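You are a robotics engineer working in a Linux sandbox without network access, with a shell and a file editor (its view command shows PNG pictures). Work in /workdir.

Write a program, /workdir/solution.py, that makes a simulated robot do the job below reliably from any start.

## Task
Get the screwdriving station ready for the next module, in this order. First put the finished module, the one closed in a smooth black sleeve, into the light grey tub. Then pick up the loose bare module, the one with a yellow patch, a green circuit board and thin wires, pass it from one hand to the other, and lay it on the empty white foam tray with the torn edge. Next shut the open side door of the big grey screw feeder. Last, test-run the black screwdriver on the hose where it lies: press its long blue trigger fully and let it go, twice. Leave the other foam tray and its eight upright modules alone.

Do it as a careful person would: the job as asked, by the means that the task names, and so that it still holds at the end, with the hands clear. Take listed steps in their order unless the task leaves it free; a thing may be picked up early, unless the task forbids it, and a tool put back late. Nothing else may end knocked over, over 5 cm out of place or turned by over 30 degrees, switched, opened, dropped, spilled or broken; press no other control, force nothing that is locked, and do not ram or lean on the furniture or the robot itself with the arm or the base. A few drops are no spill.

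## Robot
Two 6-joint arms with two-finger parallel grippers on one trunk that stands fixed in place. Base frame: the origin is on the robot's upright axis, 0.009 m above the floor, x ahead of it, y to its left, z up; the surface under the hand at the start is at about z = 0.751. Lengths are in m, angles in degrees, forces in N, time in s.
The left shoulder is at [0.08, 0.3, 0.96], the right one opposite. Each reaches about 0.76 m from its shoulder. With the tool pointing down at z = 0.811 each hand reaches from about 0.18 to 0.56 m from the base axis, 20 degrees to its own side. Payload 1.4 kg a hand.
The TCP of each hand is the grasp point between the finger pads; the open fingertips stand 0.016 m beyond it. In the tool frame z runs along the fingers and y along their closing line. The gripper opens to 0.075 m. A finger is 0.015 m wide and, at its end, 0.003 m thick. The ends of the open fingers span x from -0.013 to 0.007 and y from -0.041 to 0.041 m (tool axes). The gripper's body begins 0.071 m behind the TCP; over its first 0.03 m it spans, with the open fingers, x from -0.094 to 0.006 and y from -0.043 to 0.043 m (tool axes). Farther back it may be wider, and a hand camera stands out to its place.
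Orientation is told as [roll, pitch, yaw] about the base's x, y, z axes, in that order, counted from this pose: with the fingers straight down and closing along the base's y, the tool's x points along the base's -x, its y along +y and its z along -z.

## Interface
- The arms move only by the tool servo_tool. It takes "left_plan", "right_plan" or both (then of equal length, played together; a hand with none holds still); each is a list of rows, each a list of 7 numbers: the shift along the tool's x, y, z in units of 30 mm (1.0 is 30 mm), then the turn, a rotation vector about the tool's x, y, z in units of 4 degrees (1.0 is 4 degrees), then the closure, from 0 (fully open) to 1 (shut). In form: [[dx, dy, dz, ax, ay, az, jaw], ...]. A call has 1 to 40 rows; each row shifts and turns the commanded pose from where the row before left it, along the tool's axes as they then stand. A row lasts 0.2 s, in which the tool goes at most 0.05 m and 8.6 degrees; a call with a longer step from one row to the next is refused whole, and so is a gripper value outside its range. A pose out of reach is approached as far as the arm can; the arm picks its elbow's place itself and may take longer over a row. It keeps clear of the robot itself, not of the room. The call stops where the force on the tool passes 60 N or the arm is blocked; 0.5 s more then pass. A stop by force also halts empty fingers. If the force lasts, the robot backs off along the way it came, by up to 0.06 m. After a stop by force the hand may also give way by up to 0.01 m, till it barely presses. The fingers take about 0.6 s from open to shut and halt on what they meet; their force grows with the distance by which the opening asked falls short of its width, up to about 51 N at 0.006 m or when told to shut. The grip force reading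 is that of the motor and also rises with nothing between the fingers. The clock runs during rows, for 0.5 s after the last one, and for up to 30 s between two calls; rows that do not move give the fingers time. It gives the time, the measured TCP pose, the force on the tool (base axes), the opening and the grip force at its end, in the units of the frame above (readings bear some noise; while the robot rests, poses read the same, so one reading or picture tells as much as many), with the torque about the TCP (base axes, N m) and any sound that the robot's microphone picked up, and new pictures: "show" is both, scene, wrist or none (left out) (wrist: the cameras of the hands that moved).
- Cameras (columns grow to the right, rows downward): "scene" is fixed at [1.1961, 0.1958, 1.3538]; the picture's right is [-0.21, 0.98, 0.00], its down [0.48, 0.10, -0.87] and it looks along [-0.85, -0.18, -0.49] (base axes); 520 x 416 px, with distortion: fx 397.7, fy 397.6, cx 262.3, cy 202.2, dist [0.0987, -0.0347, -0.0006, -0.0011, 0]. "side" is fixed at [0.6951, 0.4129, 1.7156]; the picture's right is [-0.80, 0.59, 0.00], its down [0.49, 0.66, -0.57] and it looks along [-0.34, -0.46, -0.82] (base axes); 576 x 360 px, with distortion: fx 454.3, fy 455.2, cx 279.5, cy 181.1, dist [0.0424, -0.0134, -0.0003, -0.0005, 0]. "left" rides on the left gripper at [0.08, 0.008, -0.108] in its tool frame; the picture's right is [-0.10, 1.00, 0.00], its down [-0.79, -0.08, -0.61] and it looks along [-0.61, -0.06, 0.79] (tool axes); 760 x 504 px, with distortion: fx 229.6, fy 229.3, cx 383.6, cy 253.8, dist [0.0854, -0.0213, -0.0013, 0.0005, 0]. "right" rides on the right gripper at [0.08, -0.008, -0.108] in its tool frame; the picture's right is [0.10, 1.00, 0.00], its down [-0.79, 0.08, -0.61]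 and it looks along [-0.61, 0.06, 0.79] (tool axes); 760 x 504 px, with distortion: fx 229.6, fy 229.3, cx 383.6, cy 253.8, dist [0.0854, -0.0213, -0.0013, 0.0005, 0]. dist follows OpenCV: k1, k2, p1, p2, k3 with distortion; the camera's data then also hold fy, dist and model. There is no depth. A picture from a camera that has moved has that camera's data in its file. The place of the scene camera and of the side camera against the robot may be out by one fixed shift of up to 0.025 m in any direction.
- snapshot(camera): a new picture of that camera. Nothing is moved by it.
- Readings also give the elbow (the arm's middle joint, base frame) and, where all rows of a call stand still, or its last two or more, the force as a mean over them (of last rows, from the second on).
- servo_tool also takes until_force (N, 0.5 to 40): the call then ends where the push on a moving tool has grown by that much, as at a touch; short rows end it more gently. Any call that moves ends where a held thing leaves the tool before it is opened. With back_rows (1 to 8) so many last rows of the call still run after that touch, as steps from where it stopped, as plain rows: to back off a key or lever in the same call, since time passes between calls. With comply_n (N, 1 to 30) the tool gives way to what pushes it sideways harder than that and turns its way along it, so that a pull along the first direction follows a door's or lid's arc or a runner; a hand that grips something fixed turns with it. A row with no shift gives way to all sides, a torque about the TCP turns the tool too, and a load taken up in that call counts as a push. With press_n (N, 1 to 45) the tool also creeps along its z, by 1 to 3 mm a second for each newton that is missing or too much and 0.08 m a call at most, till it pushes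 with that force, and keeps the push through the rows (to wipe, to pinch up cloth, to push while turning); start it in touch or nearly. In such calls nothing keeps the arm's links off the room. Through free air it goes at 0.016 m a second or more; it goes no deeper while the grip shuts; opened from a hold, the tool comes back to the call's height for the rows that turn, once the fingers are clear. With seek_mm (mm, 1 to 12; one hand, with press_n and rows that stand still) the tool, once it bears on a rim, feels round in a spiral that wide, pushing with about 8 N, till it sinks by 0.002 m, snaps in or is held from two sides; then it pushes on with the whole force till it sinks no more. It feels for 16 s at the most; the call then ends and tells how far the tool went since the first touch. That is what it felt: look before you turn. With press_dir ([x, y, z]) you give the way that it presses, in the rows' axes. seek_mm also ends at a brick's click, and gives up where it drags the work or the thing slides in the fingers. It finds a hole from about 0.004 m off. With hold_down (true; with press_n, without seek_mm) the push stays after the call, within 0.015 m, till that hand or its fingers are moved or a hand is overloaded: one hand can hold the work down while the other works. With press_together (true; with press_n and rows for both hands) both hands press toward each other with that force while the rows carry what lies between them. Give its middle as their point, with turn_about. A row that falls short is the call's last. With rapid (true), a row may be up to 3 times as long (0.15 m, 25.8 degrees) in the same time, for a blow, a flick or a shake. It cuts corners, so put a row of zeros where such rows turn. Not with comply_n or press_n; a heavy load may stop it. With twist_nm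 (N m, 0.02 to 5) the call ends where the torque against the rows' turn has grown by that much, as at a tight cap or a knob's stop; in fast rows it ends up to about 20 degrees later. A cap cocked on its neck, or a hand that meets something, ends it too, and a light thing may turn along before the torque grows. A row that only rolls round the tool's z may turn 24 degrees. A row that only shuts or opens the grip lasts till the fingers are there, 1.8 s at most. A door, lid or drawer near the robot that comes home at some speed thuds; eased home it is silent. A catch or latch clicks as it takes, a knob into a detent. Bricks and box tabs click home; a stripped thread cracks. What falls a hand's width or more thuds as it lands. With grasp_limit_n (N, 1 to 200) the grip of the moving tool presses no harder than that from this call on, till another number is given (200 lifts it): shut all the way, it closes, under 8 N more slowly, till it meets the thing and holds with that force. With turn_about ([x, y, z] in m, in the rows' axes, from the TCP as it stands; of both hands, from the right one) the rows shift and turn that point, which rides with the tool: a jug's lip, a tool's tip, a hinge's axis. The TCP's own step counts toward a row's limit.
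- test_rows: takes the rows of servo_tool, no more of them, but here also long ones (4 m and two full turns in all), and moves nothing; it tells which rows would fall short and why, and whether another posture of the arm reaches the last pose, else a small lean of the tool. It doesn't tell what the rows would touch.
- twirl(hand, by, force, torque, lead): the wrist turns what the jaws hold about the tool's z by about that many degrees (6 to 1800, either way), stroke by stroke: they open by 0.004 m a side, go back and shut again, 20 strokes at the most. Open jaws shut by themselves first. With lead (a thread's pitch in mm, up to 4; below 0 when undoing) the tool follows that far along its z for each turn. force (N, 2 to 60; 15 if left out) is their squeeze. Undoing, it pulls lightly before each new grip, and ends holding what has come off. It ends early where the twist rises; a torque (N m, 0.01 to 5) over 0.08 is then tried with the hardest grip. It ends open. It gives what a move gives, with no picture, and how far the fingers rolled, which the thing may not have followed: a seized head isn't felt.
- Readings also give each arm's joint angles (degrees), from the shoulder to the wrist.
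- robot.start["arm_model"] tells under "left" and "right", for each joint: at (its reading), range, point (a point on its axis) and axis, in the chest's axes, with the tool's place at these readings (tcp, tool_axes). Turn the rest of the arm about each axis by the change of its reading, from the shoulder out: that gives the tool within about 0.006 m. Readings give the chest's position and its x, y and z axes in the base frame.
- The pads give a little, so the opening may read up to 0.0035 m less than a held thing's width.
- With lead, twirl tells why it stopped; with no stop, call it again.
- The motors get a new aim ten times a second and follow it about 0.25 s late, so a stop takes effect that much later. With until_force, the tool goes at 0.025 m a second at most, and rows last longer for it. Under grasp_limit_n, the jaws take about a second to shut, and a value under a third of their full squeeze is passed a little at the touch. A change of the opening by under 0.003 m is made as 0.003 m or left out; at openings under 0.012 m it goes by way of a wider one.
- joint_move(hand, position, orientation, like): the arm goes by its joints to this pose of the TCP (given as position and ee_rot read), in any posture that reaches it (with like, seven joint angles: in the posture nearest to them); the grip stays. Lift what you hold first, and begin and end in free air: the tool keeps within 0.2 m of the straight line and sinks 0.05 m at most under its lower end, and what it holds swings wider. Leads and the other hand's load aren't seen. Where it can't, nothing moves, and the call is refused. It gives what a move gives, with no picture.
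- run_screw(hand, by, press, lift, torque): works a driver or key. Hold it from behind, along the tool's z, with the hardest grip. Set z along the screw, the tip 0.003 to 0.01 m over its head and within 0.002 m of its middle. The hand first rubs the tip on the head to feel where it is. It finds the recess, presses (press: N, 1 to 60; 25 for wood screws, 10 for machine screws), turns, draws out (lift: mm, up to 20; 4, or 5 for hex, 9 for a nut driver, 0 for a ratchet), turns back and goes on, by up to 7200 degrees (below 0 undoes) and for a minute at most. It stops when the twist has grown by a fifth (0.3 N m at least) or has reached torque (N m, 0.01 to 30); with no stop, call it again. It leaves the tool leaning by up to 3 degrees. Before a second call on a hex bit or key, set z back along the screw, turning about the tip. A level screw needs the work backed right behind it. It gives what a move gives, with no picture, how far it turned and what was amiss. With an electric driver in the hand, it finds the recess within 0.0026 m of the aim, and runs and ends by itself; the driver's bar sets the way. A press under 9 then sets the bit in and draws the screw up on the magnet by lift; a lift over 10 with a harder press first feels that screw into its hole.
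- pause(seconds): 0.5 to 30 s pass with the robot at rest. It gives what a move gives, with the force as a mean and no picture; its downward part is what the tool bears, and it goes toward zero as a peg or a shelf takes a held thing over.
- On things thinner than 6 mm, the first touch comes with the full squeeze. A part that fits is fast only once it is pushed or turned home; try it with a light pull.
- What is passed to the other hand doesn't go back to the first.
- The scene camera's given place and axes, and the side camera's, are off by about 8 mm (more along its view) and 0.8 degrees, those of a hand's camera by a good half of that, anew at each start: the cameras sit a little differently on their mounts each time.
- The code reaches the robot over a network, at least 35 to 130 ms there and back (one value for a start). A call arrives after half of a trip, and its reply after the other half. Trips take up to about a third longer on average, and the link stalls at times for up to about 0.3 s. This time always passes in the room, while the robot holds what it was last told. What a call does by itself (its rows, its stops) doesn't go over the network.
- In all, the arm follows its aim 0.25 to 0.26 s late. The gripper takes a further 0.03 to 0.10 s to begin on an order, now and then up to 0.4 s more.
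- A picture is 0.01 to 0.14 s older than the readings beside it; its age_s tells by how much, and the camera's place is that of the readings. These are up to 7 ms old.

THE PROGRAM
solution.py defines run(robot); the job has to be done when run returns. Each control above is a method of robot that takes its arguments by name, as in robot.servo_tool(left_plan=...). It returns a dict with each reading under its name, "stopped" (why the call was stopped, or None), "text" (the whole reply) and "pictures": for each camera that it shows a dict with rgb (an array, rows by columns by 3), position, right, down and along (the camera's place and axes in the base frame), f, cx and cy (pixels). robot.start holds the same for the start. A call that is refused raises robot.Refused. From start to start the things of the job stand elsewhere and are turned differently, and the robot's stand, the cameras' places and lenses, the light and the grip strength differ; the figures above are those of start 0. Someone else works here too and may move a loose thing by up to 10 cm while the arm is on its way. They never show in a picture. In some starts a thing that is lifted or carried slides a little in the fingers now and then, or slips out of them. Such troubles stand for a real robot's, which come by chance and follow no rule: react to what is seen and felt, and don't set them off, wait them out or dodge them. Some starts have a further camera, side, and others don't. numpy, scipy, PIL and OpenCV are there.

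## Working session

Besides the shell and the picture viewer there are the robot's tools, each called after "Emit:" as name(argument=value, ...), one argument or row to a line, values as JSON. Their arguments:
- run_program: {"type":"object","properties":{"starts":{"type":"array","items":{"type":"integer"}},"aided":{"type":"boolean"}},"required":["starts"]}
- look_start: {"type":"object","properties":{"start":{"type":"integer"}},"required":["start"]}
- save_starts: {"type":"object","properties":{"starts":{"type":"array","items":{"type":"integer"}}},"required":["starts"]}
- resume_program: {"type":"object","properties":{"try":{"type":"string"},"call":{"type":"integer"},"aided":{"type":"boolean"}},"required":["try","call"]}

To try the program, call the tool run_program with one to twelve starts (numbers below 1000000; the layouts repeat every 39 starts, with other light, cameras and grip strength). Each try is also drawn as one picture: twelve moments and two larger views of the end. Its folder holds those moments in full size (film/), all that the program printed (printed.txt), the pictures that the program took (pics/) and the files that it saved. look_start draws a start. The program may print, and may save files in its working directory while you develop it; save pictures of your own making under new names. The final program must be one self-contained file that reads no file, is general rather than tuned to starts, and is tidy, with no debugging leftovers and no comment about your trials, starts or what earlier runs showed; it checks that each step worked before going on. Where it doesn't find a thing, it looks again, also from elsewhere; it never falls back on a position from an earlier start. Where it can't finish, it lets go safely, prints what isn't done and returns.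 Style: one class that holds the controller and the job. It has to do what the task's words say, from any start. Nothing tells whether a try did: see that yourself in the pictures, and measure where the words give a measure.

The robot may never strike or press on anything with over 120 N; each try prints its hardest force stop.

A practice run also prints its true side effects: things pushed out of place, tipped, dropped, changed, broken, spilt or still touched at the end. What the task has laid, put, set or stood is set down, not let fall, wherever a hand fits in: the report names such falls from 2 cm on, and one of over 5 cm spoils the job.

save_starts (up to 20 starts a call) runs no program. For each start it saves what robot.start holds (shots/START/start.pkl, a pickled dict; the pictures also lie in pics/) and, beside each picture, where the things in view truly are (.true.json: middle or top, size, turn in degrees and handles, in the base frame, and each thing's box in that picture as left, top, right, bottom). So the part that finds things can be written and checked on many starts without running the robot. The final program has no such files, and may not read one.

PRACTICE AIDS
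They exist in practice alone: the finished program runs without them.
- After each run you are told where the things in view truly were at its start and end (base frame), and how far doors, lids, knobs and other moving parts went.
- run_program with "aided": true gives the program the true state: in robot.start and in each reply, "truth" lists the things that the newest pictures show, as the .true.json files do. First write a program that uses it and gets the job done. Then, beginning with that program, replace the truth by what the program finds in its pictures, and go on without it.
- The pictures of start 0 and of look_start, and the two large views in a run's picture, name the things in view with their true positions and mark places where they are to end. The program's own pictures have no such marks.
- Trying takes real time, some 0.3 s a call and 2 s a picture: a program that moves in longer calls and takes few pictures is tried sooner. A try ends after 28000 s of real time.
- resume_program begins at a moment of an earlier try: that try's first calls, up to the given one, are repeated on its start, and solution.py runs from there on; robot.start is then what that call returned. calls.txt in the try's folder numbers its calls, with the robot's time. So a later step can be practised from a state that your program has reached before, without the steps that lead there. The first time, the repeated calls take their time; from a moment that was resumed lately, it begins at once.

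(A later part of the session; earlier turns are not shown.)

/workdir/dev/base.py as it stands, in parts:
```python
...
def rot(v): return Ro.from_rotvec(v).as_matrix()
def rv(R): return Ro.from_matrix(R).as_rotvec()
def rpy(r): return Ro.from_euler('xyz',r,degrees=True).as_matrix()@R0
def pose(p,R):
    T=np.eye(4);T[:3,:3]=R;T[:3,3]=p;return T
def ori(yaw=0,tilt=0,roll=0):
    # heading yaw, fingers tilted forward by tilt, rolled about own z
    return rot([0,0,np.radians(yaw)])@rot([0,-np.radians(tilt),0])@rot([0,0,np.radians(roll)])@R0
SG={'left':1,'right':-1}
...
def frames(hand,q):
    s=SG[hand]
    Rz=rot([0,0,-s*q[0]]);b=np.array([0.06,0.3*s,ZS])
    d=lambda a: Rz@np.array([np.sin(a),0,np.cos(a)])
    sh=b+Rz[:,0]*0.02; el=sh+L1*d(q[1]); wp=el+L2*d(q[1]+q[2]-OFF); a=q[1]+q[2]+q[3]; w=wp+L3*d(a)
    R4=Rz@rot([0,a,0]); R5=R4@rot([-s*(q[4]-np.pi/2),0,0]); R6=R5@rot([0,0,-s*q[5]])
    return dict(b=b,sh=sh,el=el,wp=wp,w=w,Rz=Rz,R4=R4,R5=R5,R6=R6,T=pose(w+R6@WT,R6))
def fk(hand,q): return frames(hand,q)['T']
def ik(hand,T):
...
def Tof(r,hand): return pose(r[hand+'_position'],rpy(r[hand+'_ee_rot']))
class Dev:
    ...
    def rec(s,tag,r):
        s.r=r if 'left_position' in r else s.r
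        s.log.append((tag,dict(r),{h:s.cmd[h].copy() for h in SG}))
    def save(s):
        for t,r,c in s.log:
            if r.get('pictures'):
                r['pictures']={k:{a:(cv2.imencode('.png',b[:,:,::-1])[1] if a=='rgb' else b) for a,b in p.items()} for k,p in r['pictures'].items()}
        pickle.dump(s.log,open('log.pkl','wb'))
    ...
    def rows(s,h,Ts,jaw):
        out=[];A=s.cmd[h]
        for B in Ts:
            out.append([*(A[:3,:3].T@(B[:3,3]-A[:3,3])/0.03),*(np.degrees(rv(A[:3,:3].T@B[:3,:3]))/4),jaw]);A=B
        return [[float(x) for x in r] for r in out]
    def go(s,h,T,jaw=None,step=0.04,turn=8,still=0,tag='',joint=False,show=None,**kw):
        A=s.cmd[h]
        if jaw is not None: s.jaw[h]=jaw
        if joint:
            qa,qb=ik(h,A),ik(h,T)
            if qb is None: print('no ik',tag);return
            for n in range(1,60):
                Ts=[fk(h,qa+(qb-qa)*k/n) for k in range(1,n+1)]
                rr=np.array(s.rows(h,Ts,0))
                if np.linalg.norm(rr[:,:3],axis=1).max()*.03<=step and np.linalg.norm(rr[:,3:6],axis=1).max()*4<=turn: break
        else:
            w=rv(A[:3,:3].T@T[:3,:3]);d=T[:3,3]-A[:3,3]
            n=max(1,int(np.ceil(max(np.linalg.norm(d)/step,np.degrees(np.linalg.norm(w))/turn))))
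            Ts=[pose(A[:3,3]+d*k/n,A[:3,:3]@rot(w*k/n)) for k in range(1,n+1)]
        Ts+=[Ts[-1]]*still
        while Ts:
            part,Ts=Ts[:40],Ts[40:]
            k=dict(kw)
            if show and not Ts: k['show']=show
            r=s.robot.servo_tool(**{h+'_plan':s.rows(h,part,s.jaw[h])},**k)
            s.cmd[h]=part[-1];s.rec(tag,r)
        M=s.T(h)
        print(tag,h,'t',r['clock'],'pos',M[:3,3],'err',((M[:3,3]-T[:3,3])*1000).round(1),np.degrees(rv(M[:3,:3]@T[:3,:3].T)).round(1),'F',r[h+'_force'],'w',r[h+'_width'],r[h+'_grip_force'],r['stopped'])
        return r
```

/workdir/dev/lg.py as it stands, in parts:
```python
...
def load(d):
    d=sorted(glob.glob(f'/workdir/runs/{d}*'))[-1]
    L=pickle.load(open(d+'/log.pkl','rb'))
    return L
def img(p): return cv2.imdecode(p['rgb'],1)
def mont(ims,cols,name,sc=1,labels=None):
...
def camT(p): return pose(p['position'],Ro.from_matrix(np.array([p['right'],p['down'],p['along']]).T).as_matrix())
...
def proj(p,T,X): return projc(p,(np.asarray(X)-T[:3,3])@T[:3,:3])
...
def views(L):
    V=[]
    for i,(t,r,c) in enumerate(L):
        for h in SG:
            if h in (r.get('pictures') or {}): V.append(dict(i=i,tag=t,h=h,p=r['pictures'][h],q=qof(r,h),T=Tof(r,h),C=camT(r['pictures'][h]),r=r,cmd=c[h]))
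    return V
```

```bash
cd /workdir/dev; cat > an1.py <<'E'
from lg import *
from scipy.optimize import least_squares
np.set_printoptions(precision=1)
def grav(h,q):
    f=frames(h,q);T=f['T'];s=SG[h]
    m=[((f['sh']+f['el'])/2,1.2),((f['el']+f['wp'])/2,.9),(f['w']-f['R4'][:,0]*.05,.45),(f['w']+f['R6'][:,2]*.01,.35),(f['w']+f['R6']@[.005,0,.08],.7)]
    ax=[(f['sh'],f['Rz'][:,1]),(f['el'],f['Rz'][:,1]),(f['wp'],f['Rz'][:,1]),(f['w'],-s*f['R4'][:,0]),(f['w'],-s*f['R6'][:,2])]
    return np.array([0]+[sum(np.cross(c-p,[0,0,-9.8*w])@a for c,w in m[k:]) for k,(p,a) in enumerate(ax)])
if __name__=='__main__':
 for run in ['004_start0','004_start20','004_start10','004_start8']:
    V=pickle.load(open(run+'.pkl','rb'))
    for v in V: v['X']=np.linalg.inv(v['T'])@v['C'];v['tau']=grav(v['h'],v['q'])
    print(run)
    for h in SG:
        E=[]
        for v in V:
            if v['h']!=h: continue
            D=np.linalg.inv(v['T'])@v['E']@np.linalg.inv(v['X'])
            E.append(np.r_[D[:3,3]*1000,np.degrees(rv(D[:3,:3]))])
        print(h,np.mean(E,0),np.std(E,0))
    def res(x,mode):
        out=[];G=pose([x[0],x[1],0],rot([0,0,x[2]]));z=V[0]['r']['truth'][0]['foot_top_z'][0]
        for v in V:
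            y=x[4:22] if v['h']=='left' else x[22:40]
            dq=y[6:12]*(mode>0)+y[12:18]*v['tau']*(mode>1)
            P=v['T']@np.linalg.inv(fk(v['h'],v['q']))@fk(v['h'],v['q']+dq)@pose(y[:3],rot(y[3:6]))@v['X']
            E=v['E'].copy();E[:3,3]=(E[:3,3]-[.4,0,z])*(1+x[3])+[.4,0,z];E=G@E
            D=np.linalg.inv(P@np.linalg.inv(v['X']))@E@np.linalg.inv(v['X'])
            out.append(np.r_[D[:3,3]*1000,np.degrees(rv(D[:3,:3]))*3])
        return np.r_[np.ravel(out),x*20]
    for mode in (0,1,2):
        s=least_squares(res,np.zeros(40),args=(mode,),max_nfev=5)
        r=s.fun[:-40].reshape(-1,6)/[1,1,1,3,3,3];print('mode',mode,np.round(r.std(0),2).tolist(),'gauge',s.x[:4]*[1000,1000,57.3,100])
        if mode==2:
            for y in (s.x[4:22],s.x[22:]): print('  t',y[:3]*1000,'r',np.degrees(y[3:6]),'dq',np.degrees(y[6:12]),'sag',np.degrees(y[12:]).round(2).tolist())
E
python3 an1.py
```

```text
004_start0
left [ 4.5 -1.   4.4  1.6 -1.6  4.2] [7.  5.7 3.9 1.3 1.3 0.4]
right [ 9.5 -3.9 12.6 -0.8  4.5  1.6] [9.5 9.1 3.4 3.  1.2 1.3]
mode 0 [4.49, 4.46, 3.26, 2.32, 1.36, 0.95] gauge [ 3.8 20.  -1.7  2.6]
mode 1 [1.59, 1.12, 0.91, 0.26, 0.26, 0.14] gauge [-2.  13.4 -3.8  3.1]
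mode 2 [1.36, 1.07, 0.88, 0.2, 0.22, 0.15] gauge [-2.8 12.9 -3.9  3. ]
  t [ 1.8  6.  -1.9] r [ 0.  -0.5  3.2] dq [ 1.5 -1.   2.  -2.  -2.5 -3.2] sag [0.0, 0.04, -0.21, 0.51, 0.49, 0.63]
  t [0.1 2.4 3.6] r [-0.3  0.2  1.6] dq [-2.3 -1.   0.1  4.4  0.3  1.6] sag [-0.0, 0.09, 0.19, 0.86, 1.58, -0.0]
004_start20
left [ 2.1 -6.6 -0.6 -0.  -0.9  1.2] [4.2 3.  1.4 1.1 0.7 0.3]
right [-0.2 -2.7 12.8  0.7  2.   0.1] [4.7 6.3 2.1 1.7 1.5 1. ]
mode 0 [2.52, 2.81, 2.06, 1.44, 1.0, 0.73] gauge [ 1.6 -9.9  1.8  1.1]
mode 1 [0.86, 0.89, 1.2, 0.26, 0.26, 0.19] gauge [ -2.2 -12.7   0.2   1.3]
mode 2 [0.75, 0.82, 1.17, 0.24, 0.24, 0.19] gauge [ -3.1 -12.7   0.2   1.2]
  t [ 5.7 -5.9 -4.6] r [-0.2  0.4 -0.4] dq [ 1.9 -0.9  1.4 -2.2  0.4  0.4] sag [0.0, 0.05, -0.12, 0.38, 0.05, 0.19]
  t [-5.8  0.3  6.6] r [-0.4 -0.1 -0.7] dq [-1.4 -1.   0.9  2.   0.8 -0.7] sag [-0.0, 0.08, 0.07, 0.43, 0.88, 0.52]
004_start10
left [ 4.1  2.9  3.4 -2.5  2.5 -0.7] [5.1 7.5 3.  2.5 2.6 0.7]
right [-1.8 -0.3  6.5  0.7  0.4  0.6] [3.6 4.3 1.9 0.3 0.3 0.2]
mode 0 [3.69, 4.15, 2.38, 1.75, 1.88, 0.5] gauge [ 3.6 -6.2  0.5  2.1]
mode 1 [1.16, 1.23, 0.95, 0.28, 0.22, 0.14] gauge [-1.3 -1.   1.8  2.1]
mode 2 [1.04, 1.21, 0.9, 0.25, 0.21, 0.14] gauge [-1.7 -1.   1.8  2. ]
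  t [ 1.9  0.  -0.7] r [ 0.1 -0.2 -1. ] dq [-0.8 -0.   0.4  3.7  3.5  1. ] sag [0.0, 0.01, -0.1, 0.95, 0.97, 0.72]
  t [-6.4 -2.7  4.3] r [0.7 0.2 0.1] dq [ 1.4 -0.2  0.2  0.3 -0.1  0.1] sag [-0.0, 0.02, -0.08, 0.25, 0.22, -0.06]
004_start8
left [-8.6  0.5  0.  -0.3 -3.  -0.9] [4.7 2.9 3.5 2.2 1.1 0.7]
right [-2.5  0.4  5.4 -0.6 -0.7  4. ] [3.6 4.4 1.5 0.7 0.6 0.3]
mode 0 [2.2, 2.46, 2.02, 1.6, 0.84, 0.54] gauge [-1.7 12.4 -1.6  0.9]
mode 1 [1.17, 0.94, 1.38, 0.32, 0.26, 0.19] gauge [ 6.1 10.1 -2.8  1.4]
mode 2 [0.95, 0.87, 1.19, 0.25, 0.27, 0.19] gauge [ 4.6 10.  -2.7  1.3]
  t [-7.1  4.5 -0.9] r [-0.3 -0.6  0.4] dq [ 1.  -1.3  0.3 -3.5 -0.2 -0.4] sag [-0.0, 0.12, -0.04, 0.4, 0.71, 0.17]
  t [0.7 0.5 0.4] r [-0.1 -0.   2.5] dq [-1.6 -1.4  0.9 -1.9 -0.2  2.5] sag [0.0, 0.08, 0.09, 0.41, 0.31, 0.41]
```

```bash
cd /workdir/dev
cat > an2.py <<'E'
from lg import *
np.set_printoptions(precision=2)
for run in ['004_start0','004_start20','004_start10','004_start8']:
    V=pickle.load(open(run+'.pkl','rb'))
    for h in SG:
        W=[v for v in V if v['h']==h]
        qc=np.array([ik(h,v['cmd']) for v in W]);qm=np.array([ik(h,v['T']) for v in W])
        e=np.degrees(qm-qc)[2:];d=np.degrees(np.diff(qc,axis=0))[1:]
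        o=[]
        for j in range(6):
            A=np.c_[np.ones(len(e)),np.sign(d[:,j])];x=np.linalg.lstsq(A,e[:,j],rcond=None)[0];o.append([*x,np.std(e[:,j]-A@x)])
        o=np.array(o);print(run,h,'bias',o[:,0],'dir',o[:,1],'res',o[:,2])
E
python3 an2.py
cat > e3.py <<'E'
def run(robot):
    d=Dev(robot)
    try:
        d.go('right',pose([.3,-.3,.98],ori(0,0)),joint=True)
        d.go('left',pose([.3,.3,.98],ori(0,0)),joint=True)
        d.go('right',pose([.36,-.06,.95],ori(0,0)),joint=True)
        for yaw,jaw in [(0,0),(0,1),(90,1),(90,0),(-75,0),(45,0)]:
            d.go('right',pose([.36,-.10,.95],ori(yaw,0)),joint=True,jaw=jaw,still=3)
            d.go('left',pose([.40,.08,1.12],ori(-90,100)),joint=True,show='both',tag='geo',jaw=1,still=2)
        d.go('right',pose([.36,-.10,.9],ori(90,60)),joint=True,jaw=1)
        d.go('left',pose([.36,.10,.9],ori(-90,60)),joint=True,jaw=.3,show='both',tag='geo')
        for tg in (45,50,60,70):
            d.go('right',pose([.36,-.02,.9],ori(90,tg)),joint=True)
            for tr in (50,60,70,80):
                Ts=[pose([.375,.12-k*.005,.9],ori(-90,tr)) for k in range(30)]
                r=robot.test_rows(left_plan=d.rows('left',Ts,.3))
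                open('t.txt','a').write(f"{tg} {tr} {r}\n")
        T=d.cmd['left']
        for k in range(2):
            r=robot.joint_move(hand='left',position=[.36,.2,.95],orientation=[0,-30,-40]);d.rec('jm',r)
            open('t.txt','a').write(r['text']+'\n')
        d.cmd['left']=pose([.36,.2,.95],rpy([0,-30,-40]))
        for p in ([.36,.2,.95],[.45,.3,.95],[.36,.2,.95],[.3,.2,.9],[.36,.2,.95]): d.go('left',pose(p,rpy([0,-30,-40])))
    finally: d.save()
E
cat base.py e3.py > ../solution.py; python3 -c "
from base import *
print(ik('left',pose([.40,.08,1.12],ori(-90,100))),[ik('right',pose([.36,-.10,.95],ori(y,0))) for y in (0,90,-75)],ik('right',pose([.36,-.10,.9],ori(90,60))))"
```

```text
004_start0 left bias [0.05 0.02 0.07 0.03 0.05 0.03] dir [-0.19 -0.65 -0.61 -0.27 -0.27 -0.24] res [0.17 0.4  0.65 0.43 0.15 0.19]
004_start0 right bias [-0.05 -0.11  0.27 -0.05 -0.04 -0.09] dir [-0.16 -0.63 -0.52 -0.37 -0.35 -0.33] res [0.12 0.38 0.45 0.34 0.22 0.19]
004_start20 left bias [ 0.01 -0.02  0.18 -0.19 -0.02  0.1 ] dir [-0.22 -0.68 -0.53 -0.29 -0.31 -0.32] res [0.17 0.35 0.44 0.22 0.18 0.25]
004_start20 right bias [ 0.08 -0.05  0.2  -0.07  0.05  0.03] dir [-0.17 -0.6  -0.49 -0.25 -0.41 -0.26] res [0.15 0.23 0.38 0.31 0.18 0.2 ]
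004_start10 left bias [-0.02  0.02  0.12 -0.06  0.02  0.01] dir [-0.15 -0.56 -0.26 -0.2  -0.36 -0.29] res [0.18 0.27 0.31 0.27 0.17 0.22]
004_start10 right bias [ 0.   -0.04  0.15  0.   -0.06 -0.06] dir [-0.19 -0.55 -0.45 -0.3  -0.27 -0.22] res [0.21 0.15 0.35 0.3  0.17 0.24]
004_start8 left bias [-0.07  0.06  0.09 -0.15  0.01  0.01] dir [-0.13 -0.55 -0.36 -0.17 -0.24 -0.29] res [0.15 0.25 0.4  0.28 0.16 0.15]
004_start8 right bias [-0.14 -0.17  0.33 -0.22 -0.1  -0.16] dir [-0.13 -0.61 -0.54 -0.35 -0.38 -0.37] res [0.12 0.32 0.42 0.3  0.16 0.13]
None [array([0.5266, 0.4961, 1.3226, 1.3228, 1.5708, 0.5266]), array([ 0.6828,  0.4489,  1.3924,  1.3003,  1.5708, -0.888 ]), array([0.4683, 0.2986, 1.6001, 1.2429, 1.5708, 1.7773])] [ 0.2546  0.1709  2.1866  0.3727  0.577  -1.0909]
```

Emit:
run_program(
  starts=[6],
  aided=true,
)

```text
start 6: the program ran to its end; ended at 42 s after 38 calls; force stops 0; side effects: none; picture: runs/005_start6/film.png
truly, at the start (base frame, m): sleeved module middle [0.437, -0.017, 0.767], turned -61.0 degrees; pass tub middle [0.479, 0.243, 0.777], turned 100.0 degrees; electronics module middle [0.32, 0.088, 0.768], turned -147.0 degrees; torn foam tray middle [0.675, 0.124, 0.766], turned -58.0 degrees; separator door middle [0.705, -0.126, 0.973], turned to 33.0 degrees (shut 0.0, open 110.0); screwdriver trigger middle [0.522, -0.181, 0.801], turned to -0.0 degrees (shut 0.0, open 3.0); screwdriver direction switch middle [0.472, -0.216, 0.799], slid to -0.004 (shut -0.004, open 0.004); clear screw tube middle [0.583, -0.178, 0.822]; screwdriver hose bundle middle [0.597, -0.294, 0.766]; auto-feed screwdriver middle [0.564, -0.131, 0.781], turned -141.0 degrees; tape strip middle [0.624, 0.196, 0.759], turned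 -92.0 degrees; round sticker middle [0.672, 0.259, 0.759], turned -21.0 degrees; feeder power switch middle [0.661, -0.298, 1.074], turned to 24.0 degrees (shut -24.0, open 24.0); vibration dial middle [0.689, -0.228, 1.067], turned to 0.0 degrees (shut -110.0, open 110.0); counter reset button middle [0.73, -0.287, 1.061], slid to -0.0 (shut 0.0, open 0.002); screw feeder middle [0.793, -0.276, 0.909], turned -175.0 degrees
truly, at the end (base frame, m): sleeved module middle [0.437, -0.017, 0.767], turned -61.0 degrees; pass tub middle [0.479, 0.243, 0.777], turned 100.0 degrees; electronics module middle [0.32, 0.088, 0.768], turned -147.0 degrees; torn foam tray middle [0.675, 0.124, 0.766], turned -58.0 degrees; separator door middle [0.705, -0.126, 0.973], turned to 33.0 degrees (shut 0.0, open 110.0); screwdriver trigger middle [0.522, -0.181, 0.801], turned to -0.0 degrees (shut 0.0, open 3.0); screwdriver direction switch middle [0.472, -0.216, 0.799], slid to -0.004 (shut -0.004, open 0.004); auto-feed screwdriver middle [0.564, -0.131, 0.781], turned -141.0 degrees; clear screw tube middle [0.583, -0.178, 0.822]; tape strip middle [0.624, 0.196, 0.759], turned -92.0 degrees; round sticker middle [0.672, 0.259, 0.759], turned -21.0 degrees; screwdriver hose bundle middle [0.597, -0.294, 0.766]; vibration dial middle [0.689, -0.228, 1.067], turned to 0.0 degrees (shut -110.0, open 110.0); feeder power switch middle [0.661, -0.298, 1.074], turned to 24.0 degrees (shut -24.0, open 24.0)
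truly, parts that move: separator door turns from 0 (shut) to 110 (open) degrees: 33 at the start, 33 to 33 on the way, 33 at the end; screwdriver trigger turns from 0 (shut) to 3 (open) degrees: -0 at the start, -0 to -0 on the way, -0 at the end; screwdriver direction switch slides from -4 (shut) to 4 (open) mm: -4 at the start, -4 to -4 on the way, -4 at the end; feeder power switch turns from -24 (shut) to 24 (open) degrees: 24 at the start, 24 to 24 on the way, 24 at the end; vibration dial turns from -110 (shut) to 110 (open) degrees: 0 at the start, 0 to 0 on the way, 0 at the end; counter reset button slides from 0 (shut) to 2 (open) mm: -0 at the start, -0 to -0 on the way, -0 at the end
 right t 1.4 pos [ 0.302  -0.3032  0.9783] err [ 2.  -3.2 -1.7] [-0.1 -0.4 -0.1] F [3.7, 1.1, 0.7] w 0.0749 0.1 None
 left t 2.7 pos [0.3056 0.3008 0.9805] err [5.6 0.8 0.5] [-0.2 -0.3  0.2] F [4.1, 0.1, 1.9] w 0.0749 0.1 None
 right t 4.9 pos [ 0.3611 -0.0634  0.9542] err [ 1.1 -3.4  4.2] [ 0.4 -0.3  0.2] F [-8.2, -5.5, -3.5] w 0.0749 0.1 None
 right t 6.5 pos [ 0.3599 -0.0993  0.9477] err [-0.1  0.7 -2.3] [-0.1  0.4 -0.2] F [4.0, 3.2, 2.3] w 0.0749 0.1 None
no ik geo
 right t 8.4 pos [ 0.36   -0.0998  0.9477] err [ 0.   0.2 -2.3] [-0.1  0.4  0. ] F [2.6, 2.5, 0.4] w 0.0 44.6 None
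no ik geo
 right t 12.0 pos [ 0.3609 -0.1002  0.9475] err [ 0.9 -0.2 -2.5] [-0.2  0.4 -0.7] F [2.8, 2.2, 0.1] w 0.0 43.9 None
no ik geo
 right t 13.9 pos [ 0.3606 -0.1004  0.9474] err [ 0.6 -0.4 -2.6] [-0.2  0.4 -0.7] F [2.5, 1.6, -0.8] w 0.0749 0.0 None
no ik geo
 right t 19.3 pos [ 0.3598 -0.0995  0.9479] err [-0.2  0.5 -2.1] [-0.   0.5  0.5] F [4.0, 2.5, 0.1] w 0.0749 0.0 None
no ik geo
 right t 23.7 pos [ 0.3594 -0.1012  0.9531] err [-0.6 -1.2  3.1] [ 0.3 -0.3 -0.6] F [-4.1, -3.4, -1.8] w 0.0749 0.0 None
no ik geo
 right t 26.5 pos [ 0.36   -0.0997  0.8987] err [ 0.   0.3 -1.3] [-0.7  0.5 -0.1] F [-1.4, 1.0, -0.4] w 0.0 39.3 None
geo left t 29.8 pos [0.3626 0.1023 0.9026] err [2.6 2.3 2.6] [ 0.3 -0.4  0.7] F [4.1, -0.2, 0.9] w 0.0529 0.0 None
 right t 31.0 pos [ 0.3587 -0.0199  0.9029] err [-1.3  0.1  2.9] [ 0.5 -0.2  0.2] F [-5.7, -4.0, -1.5] w 0.0 39.0 None
 right t 32.0 pos [ 0.3595 -0.0197  0.8986] err [-0.5  0.3 -1.4] [-0.9  0.2  0.1] F [1.6, 2.2, -0.2] w 0.0 38.6 None
 right t 33.1 pos [ 0.3591 -0.0196  0.8979] err [-0.9  0.4 -2.1] [-0.6  0.3  0.1] F [5.0, 1.9, 0.0] w 0.0 38.9 None
 right t 34.3 pos [ 0.3623 -0.0196  0.9046] err [2.3 0.4 4.6] [ 0.1 -0.9 -0.1] F [1.5, 1.2, 1.7] w 0.0 38.7 None
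 left t 37.0 pos [0.3606 0.2006 0.9462] err [ 0.6  0.6 -3.8] [-0.1  0.3  0.2] F [-0.3, 0.2, -2.9] w 0.0529 0.1 None
 left t 38.4 pos [0.4476 0.2988 0.9507] err [-2.4 -1.2  0.7] [ 0.3 -0.   0.2] F [-6.7, -1.5, -3.1] w 0.0529 0.1 None
 left t 39.8 pos [0.361  0.2001 0.9506] err [1.  0.1 0.6] [-0.1  0.4 -0.1] F [6.4, 1.4, 3.2] w 0.0529 0.2 None
 left t 40.7 pos [0.3048 0.1997 0.9007] err [ 4.8 -0.3  0.7] [-0.3  0.1 -0.2] F [4.6, -0.8, 2.1] w 0.0529 0.1 None
 left t 41.8 pos [0.3597 0.2007 0.9474] err [-0.3  0.7 -2.6] [ 0.2 -0.   0.3] F [-6.5, -0.7, -3.1] w 0.0529 0.1 None
```

```bash
cd /workdir/dev; cut -c1-420 ../runs/005_start6/t.txt | head -2; python3 - <<'E'
import re
for l in open('../runs/005_start6/t.txt').readlines()[:16]:
    m=re.search(r'rows? (\d+)',l); print(l[:6], m and (m.group(1), 'tcp gap',round(.14-(int(m.group(1))-1)*.005,3)))
E
grep -E "clock|left_pos|left_ee" ../runs/005_start6/t.txt | cut -c1-100
cat > e3.py <<'E'
def lookpose(cam,at):
    best=None
    for yaw in range(-150,0,10):
      for tilt in range(0,90,10):
        for roll in range(-90,91,30):
            R=ori(yaw,tilt,roll);T=pose(cam-R@[.08,.008,-.108],R)
            v=R.T@(np.array(at)-cam);v/=np.linalg.norm(v)
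            c=v@[-.15,0,.98]
            if (best is None or c>best[0]) and np.linalg.norm(T[:3,3]-at)>.13 and ik('left',T) is not None: best=(c,T)
    return best[1]
def run(robot):
    d=Dev(robot)
    try:
        d.go('right',pose([.3,-.3,.98],ori(0,0)),joint=True)
        d.go('left',pose([.3,.3,.98],ori(0,0)),joint=True)
        T=lookpose(np.array([.38,.14,.95]),np.array([.38,-.11,.95]))
        for yaw,jaw in [(0,0),(0,1),(90,1),(90,0),(-80,0),(-80,1)]:
            d.go('right',pose([.36,-.13 if yaw>0 else -.1,.9],ori(yaw,0)),joint=True,jaw=jaw,still=3)
            d.go('left',T,joint=True,show='both',tag='geo',jaw=1,still=2)
    finally: d.save()
E
sed -i "s/        print(tag,h,'t'/        say(tag,h,'t'/" base.py; cat >> base.py <<'E'
def say(*a): print(*a,file=open('say.txt','a'))
E
cat base.py e3.py > ../solution.py; cd ..; python3 -c "
from solution import *
T=lookpose(np.array([.38,.14,.95]),np.array([.38,-.11,.95]));print(T,ik('left',T))"
```

```text
45 50 {'stopped': None, 'text': 'every row is in reach', 'every row is in reach': '', 'truth': [{'name': 'sleeved module', 'centre': [0.437, -0.017, 0.767], 'size': [0.046, 0.034, 0.017], 'yaw': -61.0, 'tilt': 0, 'foot_top_z': [0.759, 0.776]}, {'name': 'pass tub', 'centre': [0.479, 0.243, 0.777], 'size': [0.13, 0.098, 0.036], 'yaw': 100.0, 'tilt': 0, 'foot_top_z': [0.759, 0.795]}, {'name': 'electronics module', 'cent
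45 60 {'stopped': None, 'text': 'every row is in reach', 'every row is in reach': '', 'truth': [{'name': 'sleeved module', 'centre': [0.437, -0.017, 0.767], 'size': [0.046, 0.034, 0.017], 'yaw': -61.0, 'tilt': 0, 'foot_top_z': [0.759, 0.776]}, {'name': 'pass tub', 'centre': [0.479, 0.243, 0.777], 'size': [0.13, 0.098, 0.036], 'yaw': 100.0, 'tilt': 0, 'foot_top_z': [0.759, 0.795]}, {'name': 'electronics module', 'cent
45 50  None
45 60  None
45 70  None
45 80  None
50 50  None
50 60  None
50 70  None
50 80  None
60 50  None
60 60  None
60 70  None
60 80  None
70 50  None
70 60  None
70 70  None
70 80  None
clock: 35.5
left_position: [0.3606, 0.2006, 0.9463]
left_ee_rot: [-0.3, -29.8, -39.7]
clock: 36.3
left_position: [0.3606, 0.2006, 0.9462]
left_ee_rot: [-0.3, -29.8, -39.7]
[[-0.      1.      0.      0.372 ]
 [ 0.1736  0.     -0.9848  0.0197]
 [-0.9848  0.     -0.1736  1.01  ]
 [ 0.      0.      0.      1.    ]] [ 0.3789  0.0818  2.1763 -0.2424  0.4154 -0.4113]
```

Emit:
run_program(
  starts=[6],
  aided=true,
)

```text
start 6: the program ran to its end; ended at 30 s after 14 calls; force stops 0; side effects: none; picture: runs/006_start6/film.png
truly, at the start (base frame, m): sleeved module middle [0.437, -0.017, 0.767], turned -61.0 degrees; pass tub middle [0.479, 0.243, 0.777], turned 100.0 degrees; electronics module middle [0.32, 0.088, 0.768], turned -147.0 degrees; torn foam tray middle [0.675, 0.124, 0.766], turned -58.0 degrees; separator door middle [0.705, -0.126, 0.973], turned to 33.0 degrees (shut 0.0, open 110.0); screwdriver trigger middle [0.522, -0.181, 0.801], turned to -0.0 degrees (shut 0.0, open 3.0); screwdriver direction switch middle [0.472, -0.216, 0.799], slid to -0.004 (shut -0.004, open 0.004); clear screw tube middle [0.583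, -0.178, 0.822]; screwdriver hose bundle middle [0.597, -0.294, 0.766]; auto-feed screwdriver middle [0.564, -0.131, 0.781], turned -141.0 degrees; tape strip middle [0.624, 0.196, 0.759], turned -92.0 degrees; round sticker middle [0.672, 0.259, 0.759], turned -21.0 degrees; feeder power switch middle [0.661, -0.298, 1.074], turned to 24.0 degrees (shut -24.0, open 24.0); vibration dial middle [0.689, -0.228, 1.067], turned to 0.0 degrees (shut -110.0, open 110.0); counter reset button middle [0.73, -0.287, 1.061], slid to -0.0 (shut 0.0, open 0.002); screw feeder middle [0.793, -0.276, 0.909], turned -175.0 degrees
truly, at the end (base frame, m): sleeved module middle [0.437, -0.017, 0.767], turned -61.0 degrees; pass tub middle [0.479, 0.243, 0.777], turned 100.0 degrees; electronics module middle [0.32, 0.088, 0.768], turned -147.0 degrees; torn foam tray middle [0.675, 0.124, 0.766], turned -58.0 degrees; separator door middle [0.705, -0.126, 0.973], turned to 33.0 degrees (shut 0.0, open 110.0); screwdriver trigger middle [0.522, -0.181, 0.801], turned to -0.0 degrees (shut 0.0, open 3.0); screwdriver direction switch middle [0.472, -0.216, 0.799], slid to -0.004 (shut -0.004, open 0.004); auto-feed screwdriver middle [0.564, -0.131, 0.781], turned -141.0 degrees; clear screw tube middle [0.583, -0.178, 0.822]; screwdriver hose bundle middle [0.597, -0.294, 0.766]; vibration dial middle [0.689, -0.228, 1.067], turned to 0.0 degrees (shut -110.0, open 110.0); feeder power switch middle [0.661, -0.298, 1.074], turned to 24.0 degrees (shut -24.0, open 24.0); tape strip middle [0.624, 0.196, 0.759], turned -92.0 degrees; counter reset button middle [0.73, -0.287, 1.061], slid to -0.0 (shut 0.0, open 0.002)
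truly, parts that move: separator door turns from 0 (shut) to 110 (open) degrees: 33 at the start, 33 to 33 on the way, 33 at the end; screwdriver trigger turns from 0 (shut) to 3 (open) degrees: -0 at the start, -0 to -0 on the way, -0 at the end; screwdriver direction switch slides from -4 (shut) to 4 (open) mm: -4 at the start, -4 to -4 on the way, -4 at the end; feeder power switch turns from -24 (shut) to 24 (open) degrees: 24 at the start, 24 to 24 on the way, 24 at the end; vibration dial turns from -110 (shut) to 110 (open) degrees: 0 at the start, 0 to 0 on the way, 0 at the end; counter reset button slides from 0 (shut) to 2 (open) mm: -0 at the start, -0 to -0 on the way, -0 at the end
```

```bash
cd /workdir/dev; python3 -c "
from lg import *
L=load('006');V=[v for v in views(L) if v['tag']=='geo']
ims=[]
for k,v in enumerate(V):
    T=Tof(v['r'],'right')
    a,b=np.meshgrid(np.arange(-.16,.11,.0005),np.arange(-.28,.05,.0005))
    X=np.dstack([a,a*0,b]) if k<2 else np.dstack([a*0-.044,a+.025,b])
    uv=proj(v['p'],v['C'],X@T[:3,:3].T+T[:3,3]).astype(np.float32)
    print(((v['C'][:3,3]-T[:3,3])@T[:3,:3]).round(3))
    im=cv2.remap((255*(img(v['p'])/255.)**.55).astype(np.uint8),uv,None,cv2.INTER_CUBIC)
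    for x in range(0,540,20):
        for y in range(0,660,20): cv2.circle(im,(x,y),1,(0,255,255) if x%100==20 or y%100==60 else (255,0,0),-1)
    ims.append(im)
mont(ims,3,'a')
"
```

```text
[-0.021  0.243 -0.051]
[-0.021  0.243 -0.051]
[-0.27  -0.016 -0.057]
[-0.271 -0.015 -0.058]
[ 0.231  0.063 -0.056]
[ 0.233  0.063 -0.057]
```

View /workdir/v/a.png

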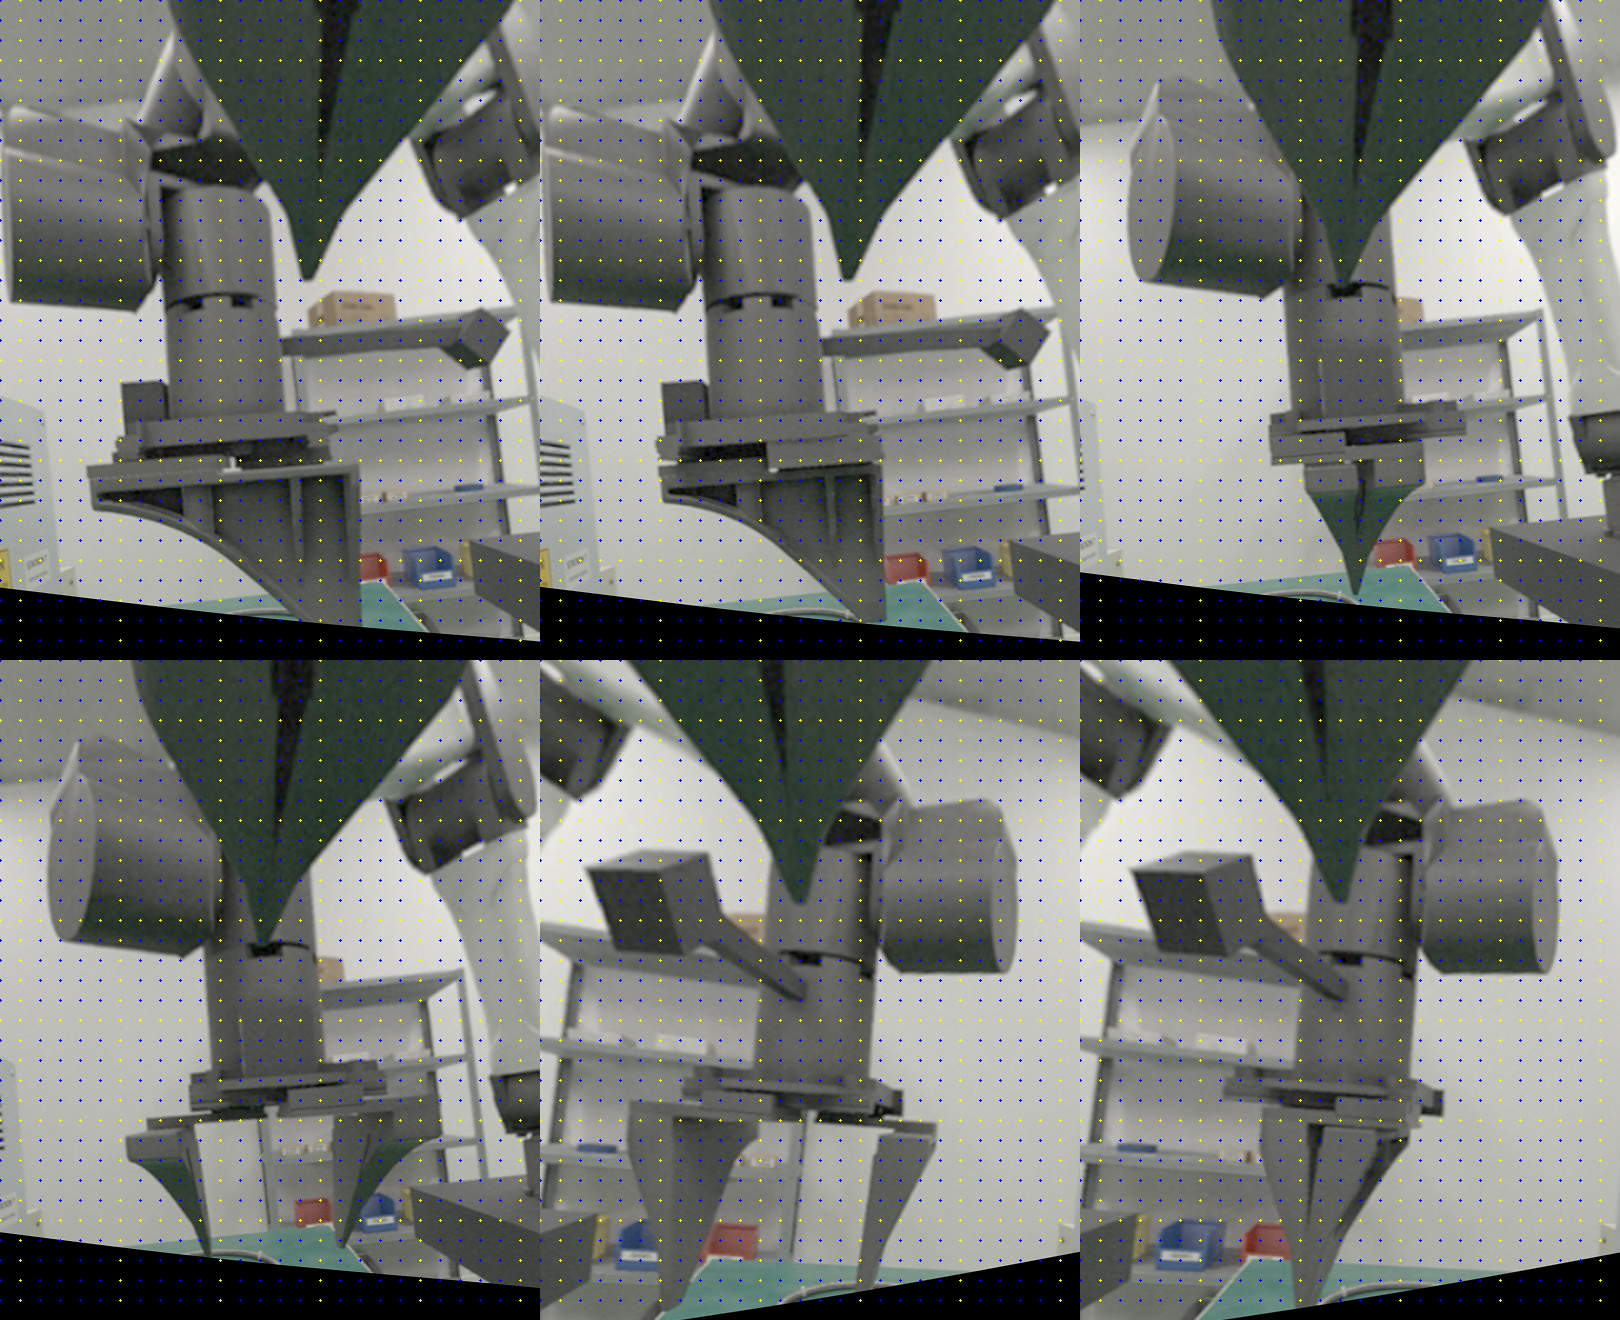

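```bash
cd /workdir/dev
head -c 900 ../runs/006_start6/calls.txt; cat > tips.py <<'E'
from lg import *
ims=[]
for h in SG:
    A=[];Xs=[]
    for n in range(40):
        s=pickle.load(open(f'../shots/{n}/start.pkl','rb'));p=s['pictures'][h]
        Xs.append(np.linalg.inv(Tof(s,h))@camT(p))
        g=np.log(cv2.GaussianBlur(p['rgb'].astype(np.float32),(0,0),.7)+10)
        A.append(np.minimum(np.sqrt((cv2.Sobel(g,-1,1,0)**2+cv2.Sobel(g,-1,0,1)**2).sum(2)),4))
    X=np.mean(Xs,0);print(h,X,np.std(Xs,0).max())
    for sg in (-1,1):
        c=proj(p,X,[0,sg*.039,.016]);x,y=np.round(c).astype(int);print(c)
        ref=A[0][y-15:y+35,x-25:x+25]
        for it in range(3):
            sh=[]
            for a in A:
                sc=cv2.resize(cv2.matchTemplate(a[y-35:y+55,x-45:x+45],ref,cv2.TM_CCOEFF_NORMED),None,fx=5,fy=5,interpolation=cv2.INTER_CUBIC)
                sh.append((np.array(cv2.minMaxLoc(sc)[3])-2)/5-20)
            sh=np.array(sh);sh-=sh.mean(0)
            ref=np.median([cv2.getRectSubPix(a,(50,50),(x-.5+d[0],y+9.5+d[1])) for a,d in zip(A,sh)],0).astype(np.float32)
        print(sh.std(0),abs(sh).max(0), '' if sg<0 else (sh-last).std(0));last=sh
        big=np.median([cv2.getRectSubPix(a,(61,61),(c[0]+d[0],c[1]+20+d[1])) for a,d in zip(A,sh)],0)
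        im=cv2.cvtColor(cv2.resize(np.clip(big*90,0,255).astype(np.uint8),None,fx=7,fy=7,interpolation=cv2.INTER_CUBIC),8)
        for a in range(0,61,5):
            for b in range(0,61,5): cv2.circle(im,(a*7+3,b*7+3),1,(0,0,255) if a==30 or b==10 else (0,255,255),-1)
        ims.append(im)
mont(ims,4,'a')
E
python3 tips.py
```

```text
1 1.4 s servo_tool
2 2.7 s servo_tool
3 5.3 s servo_tool
4 9.5 s servo_tool
5 11.3 s servo_tool
6 12.4 s servo_tool
7 16.0 s servo_tool
8 17.2 s servo_tool
9 19.4 s servo_tool
10 20.5 s servo_tool
11 26.1 s servo_tool
12 27.3 s servo_tool
13 29.1 s servo_tool
14 30.2 s servo_tool
left [[-0.0973 -0.7873 -0.6089  0.0803]
 [ 0.9953 -0.0769 -0.0595  0.0076]
 [-0.     -0.6118  0.791  -0.1068]
 [ 0.      0.      0.      1.    ]] 0.0010434396265287815
[323.8043 240.8846]
[5.9572 5.5347] [12.4   20.405] 
[446.3436 230.8266]
[5.173  5.8442] [14.61  20.385] [4.9753 5.7199]
right [[ 0.0976 -0.7872 -0.609   0.0799]
 [ 0.9952  0.0771  0.0598 -0.0071]
 [-0.0001 -0.6119  0.7909 -0.1079]
 [ 0.      0.      0.      1.    ]] 0.0009507981277083185
[320.4772 229.2298]
[4.8577 6.8838] [11.53  14.865] 
[442.5218 239.3122]
[6.0947 6.3256] [20.365 18.645] [7.0326 6.4151]
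```

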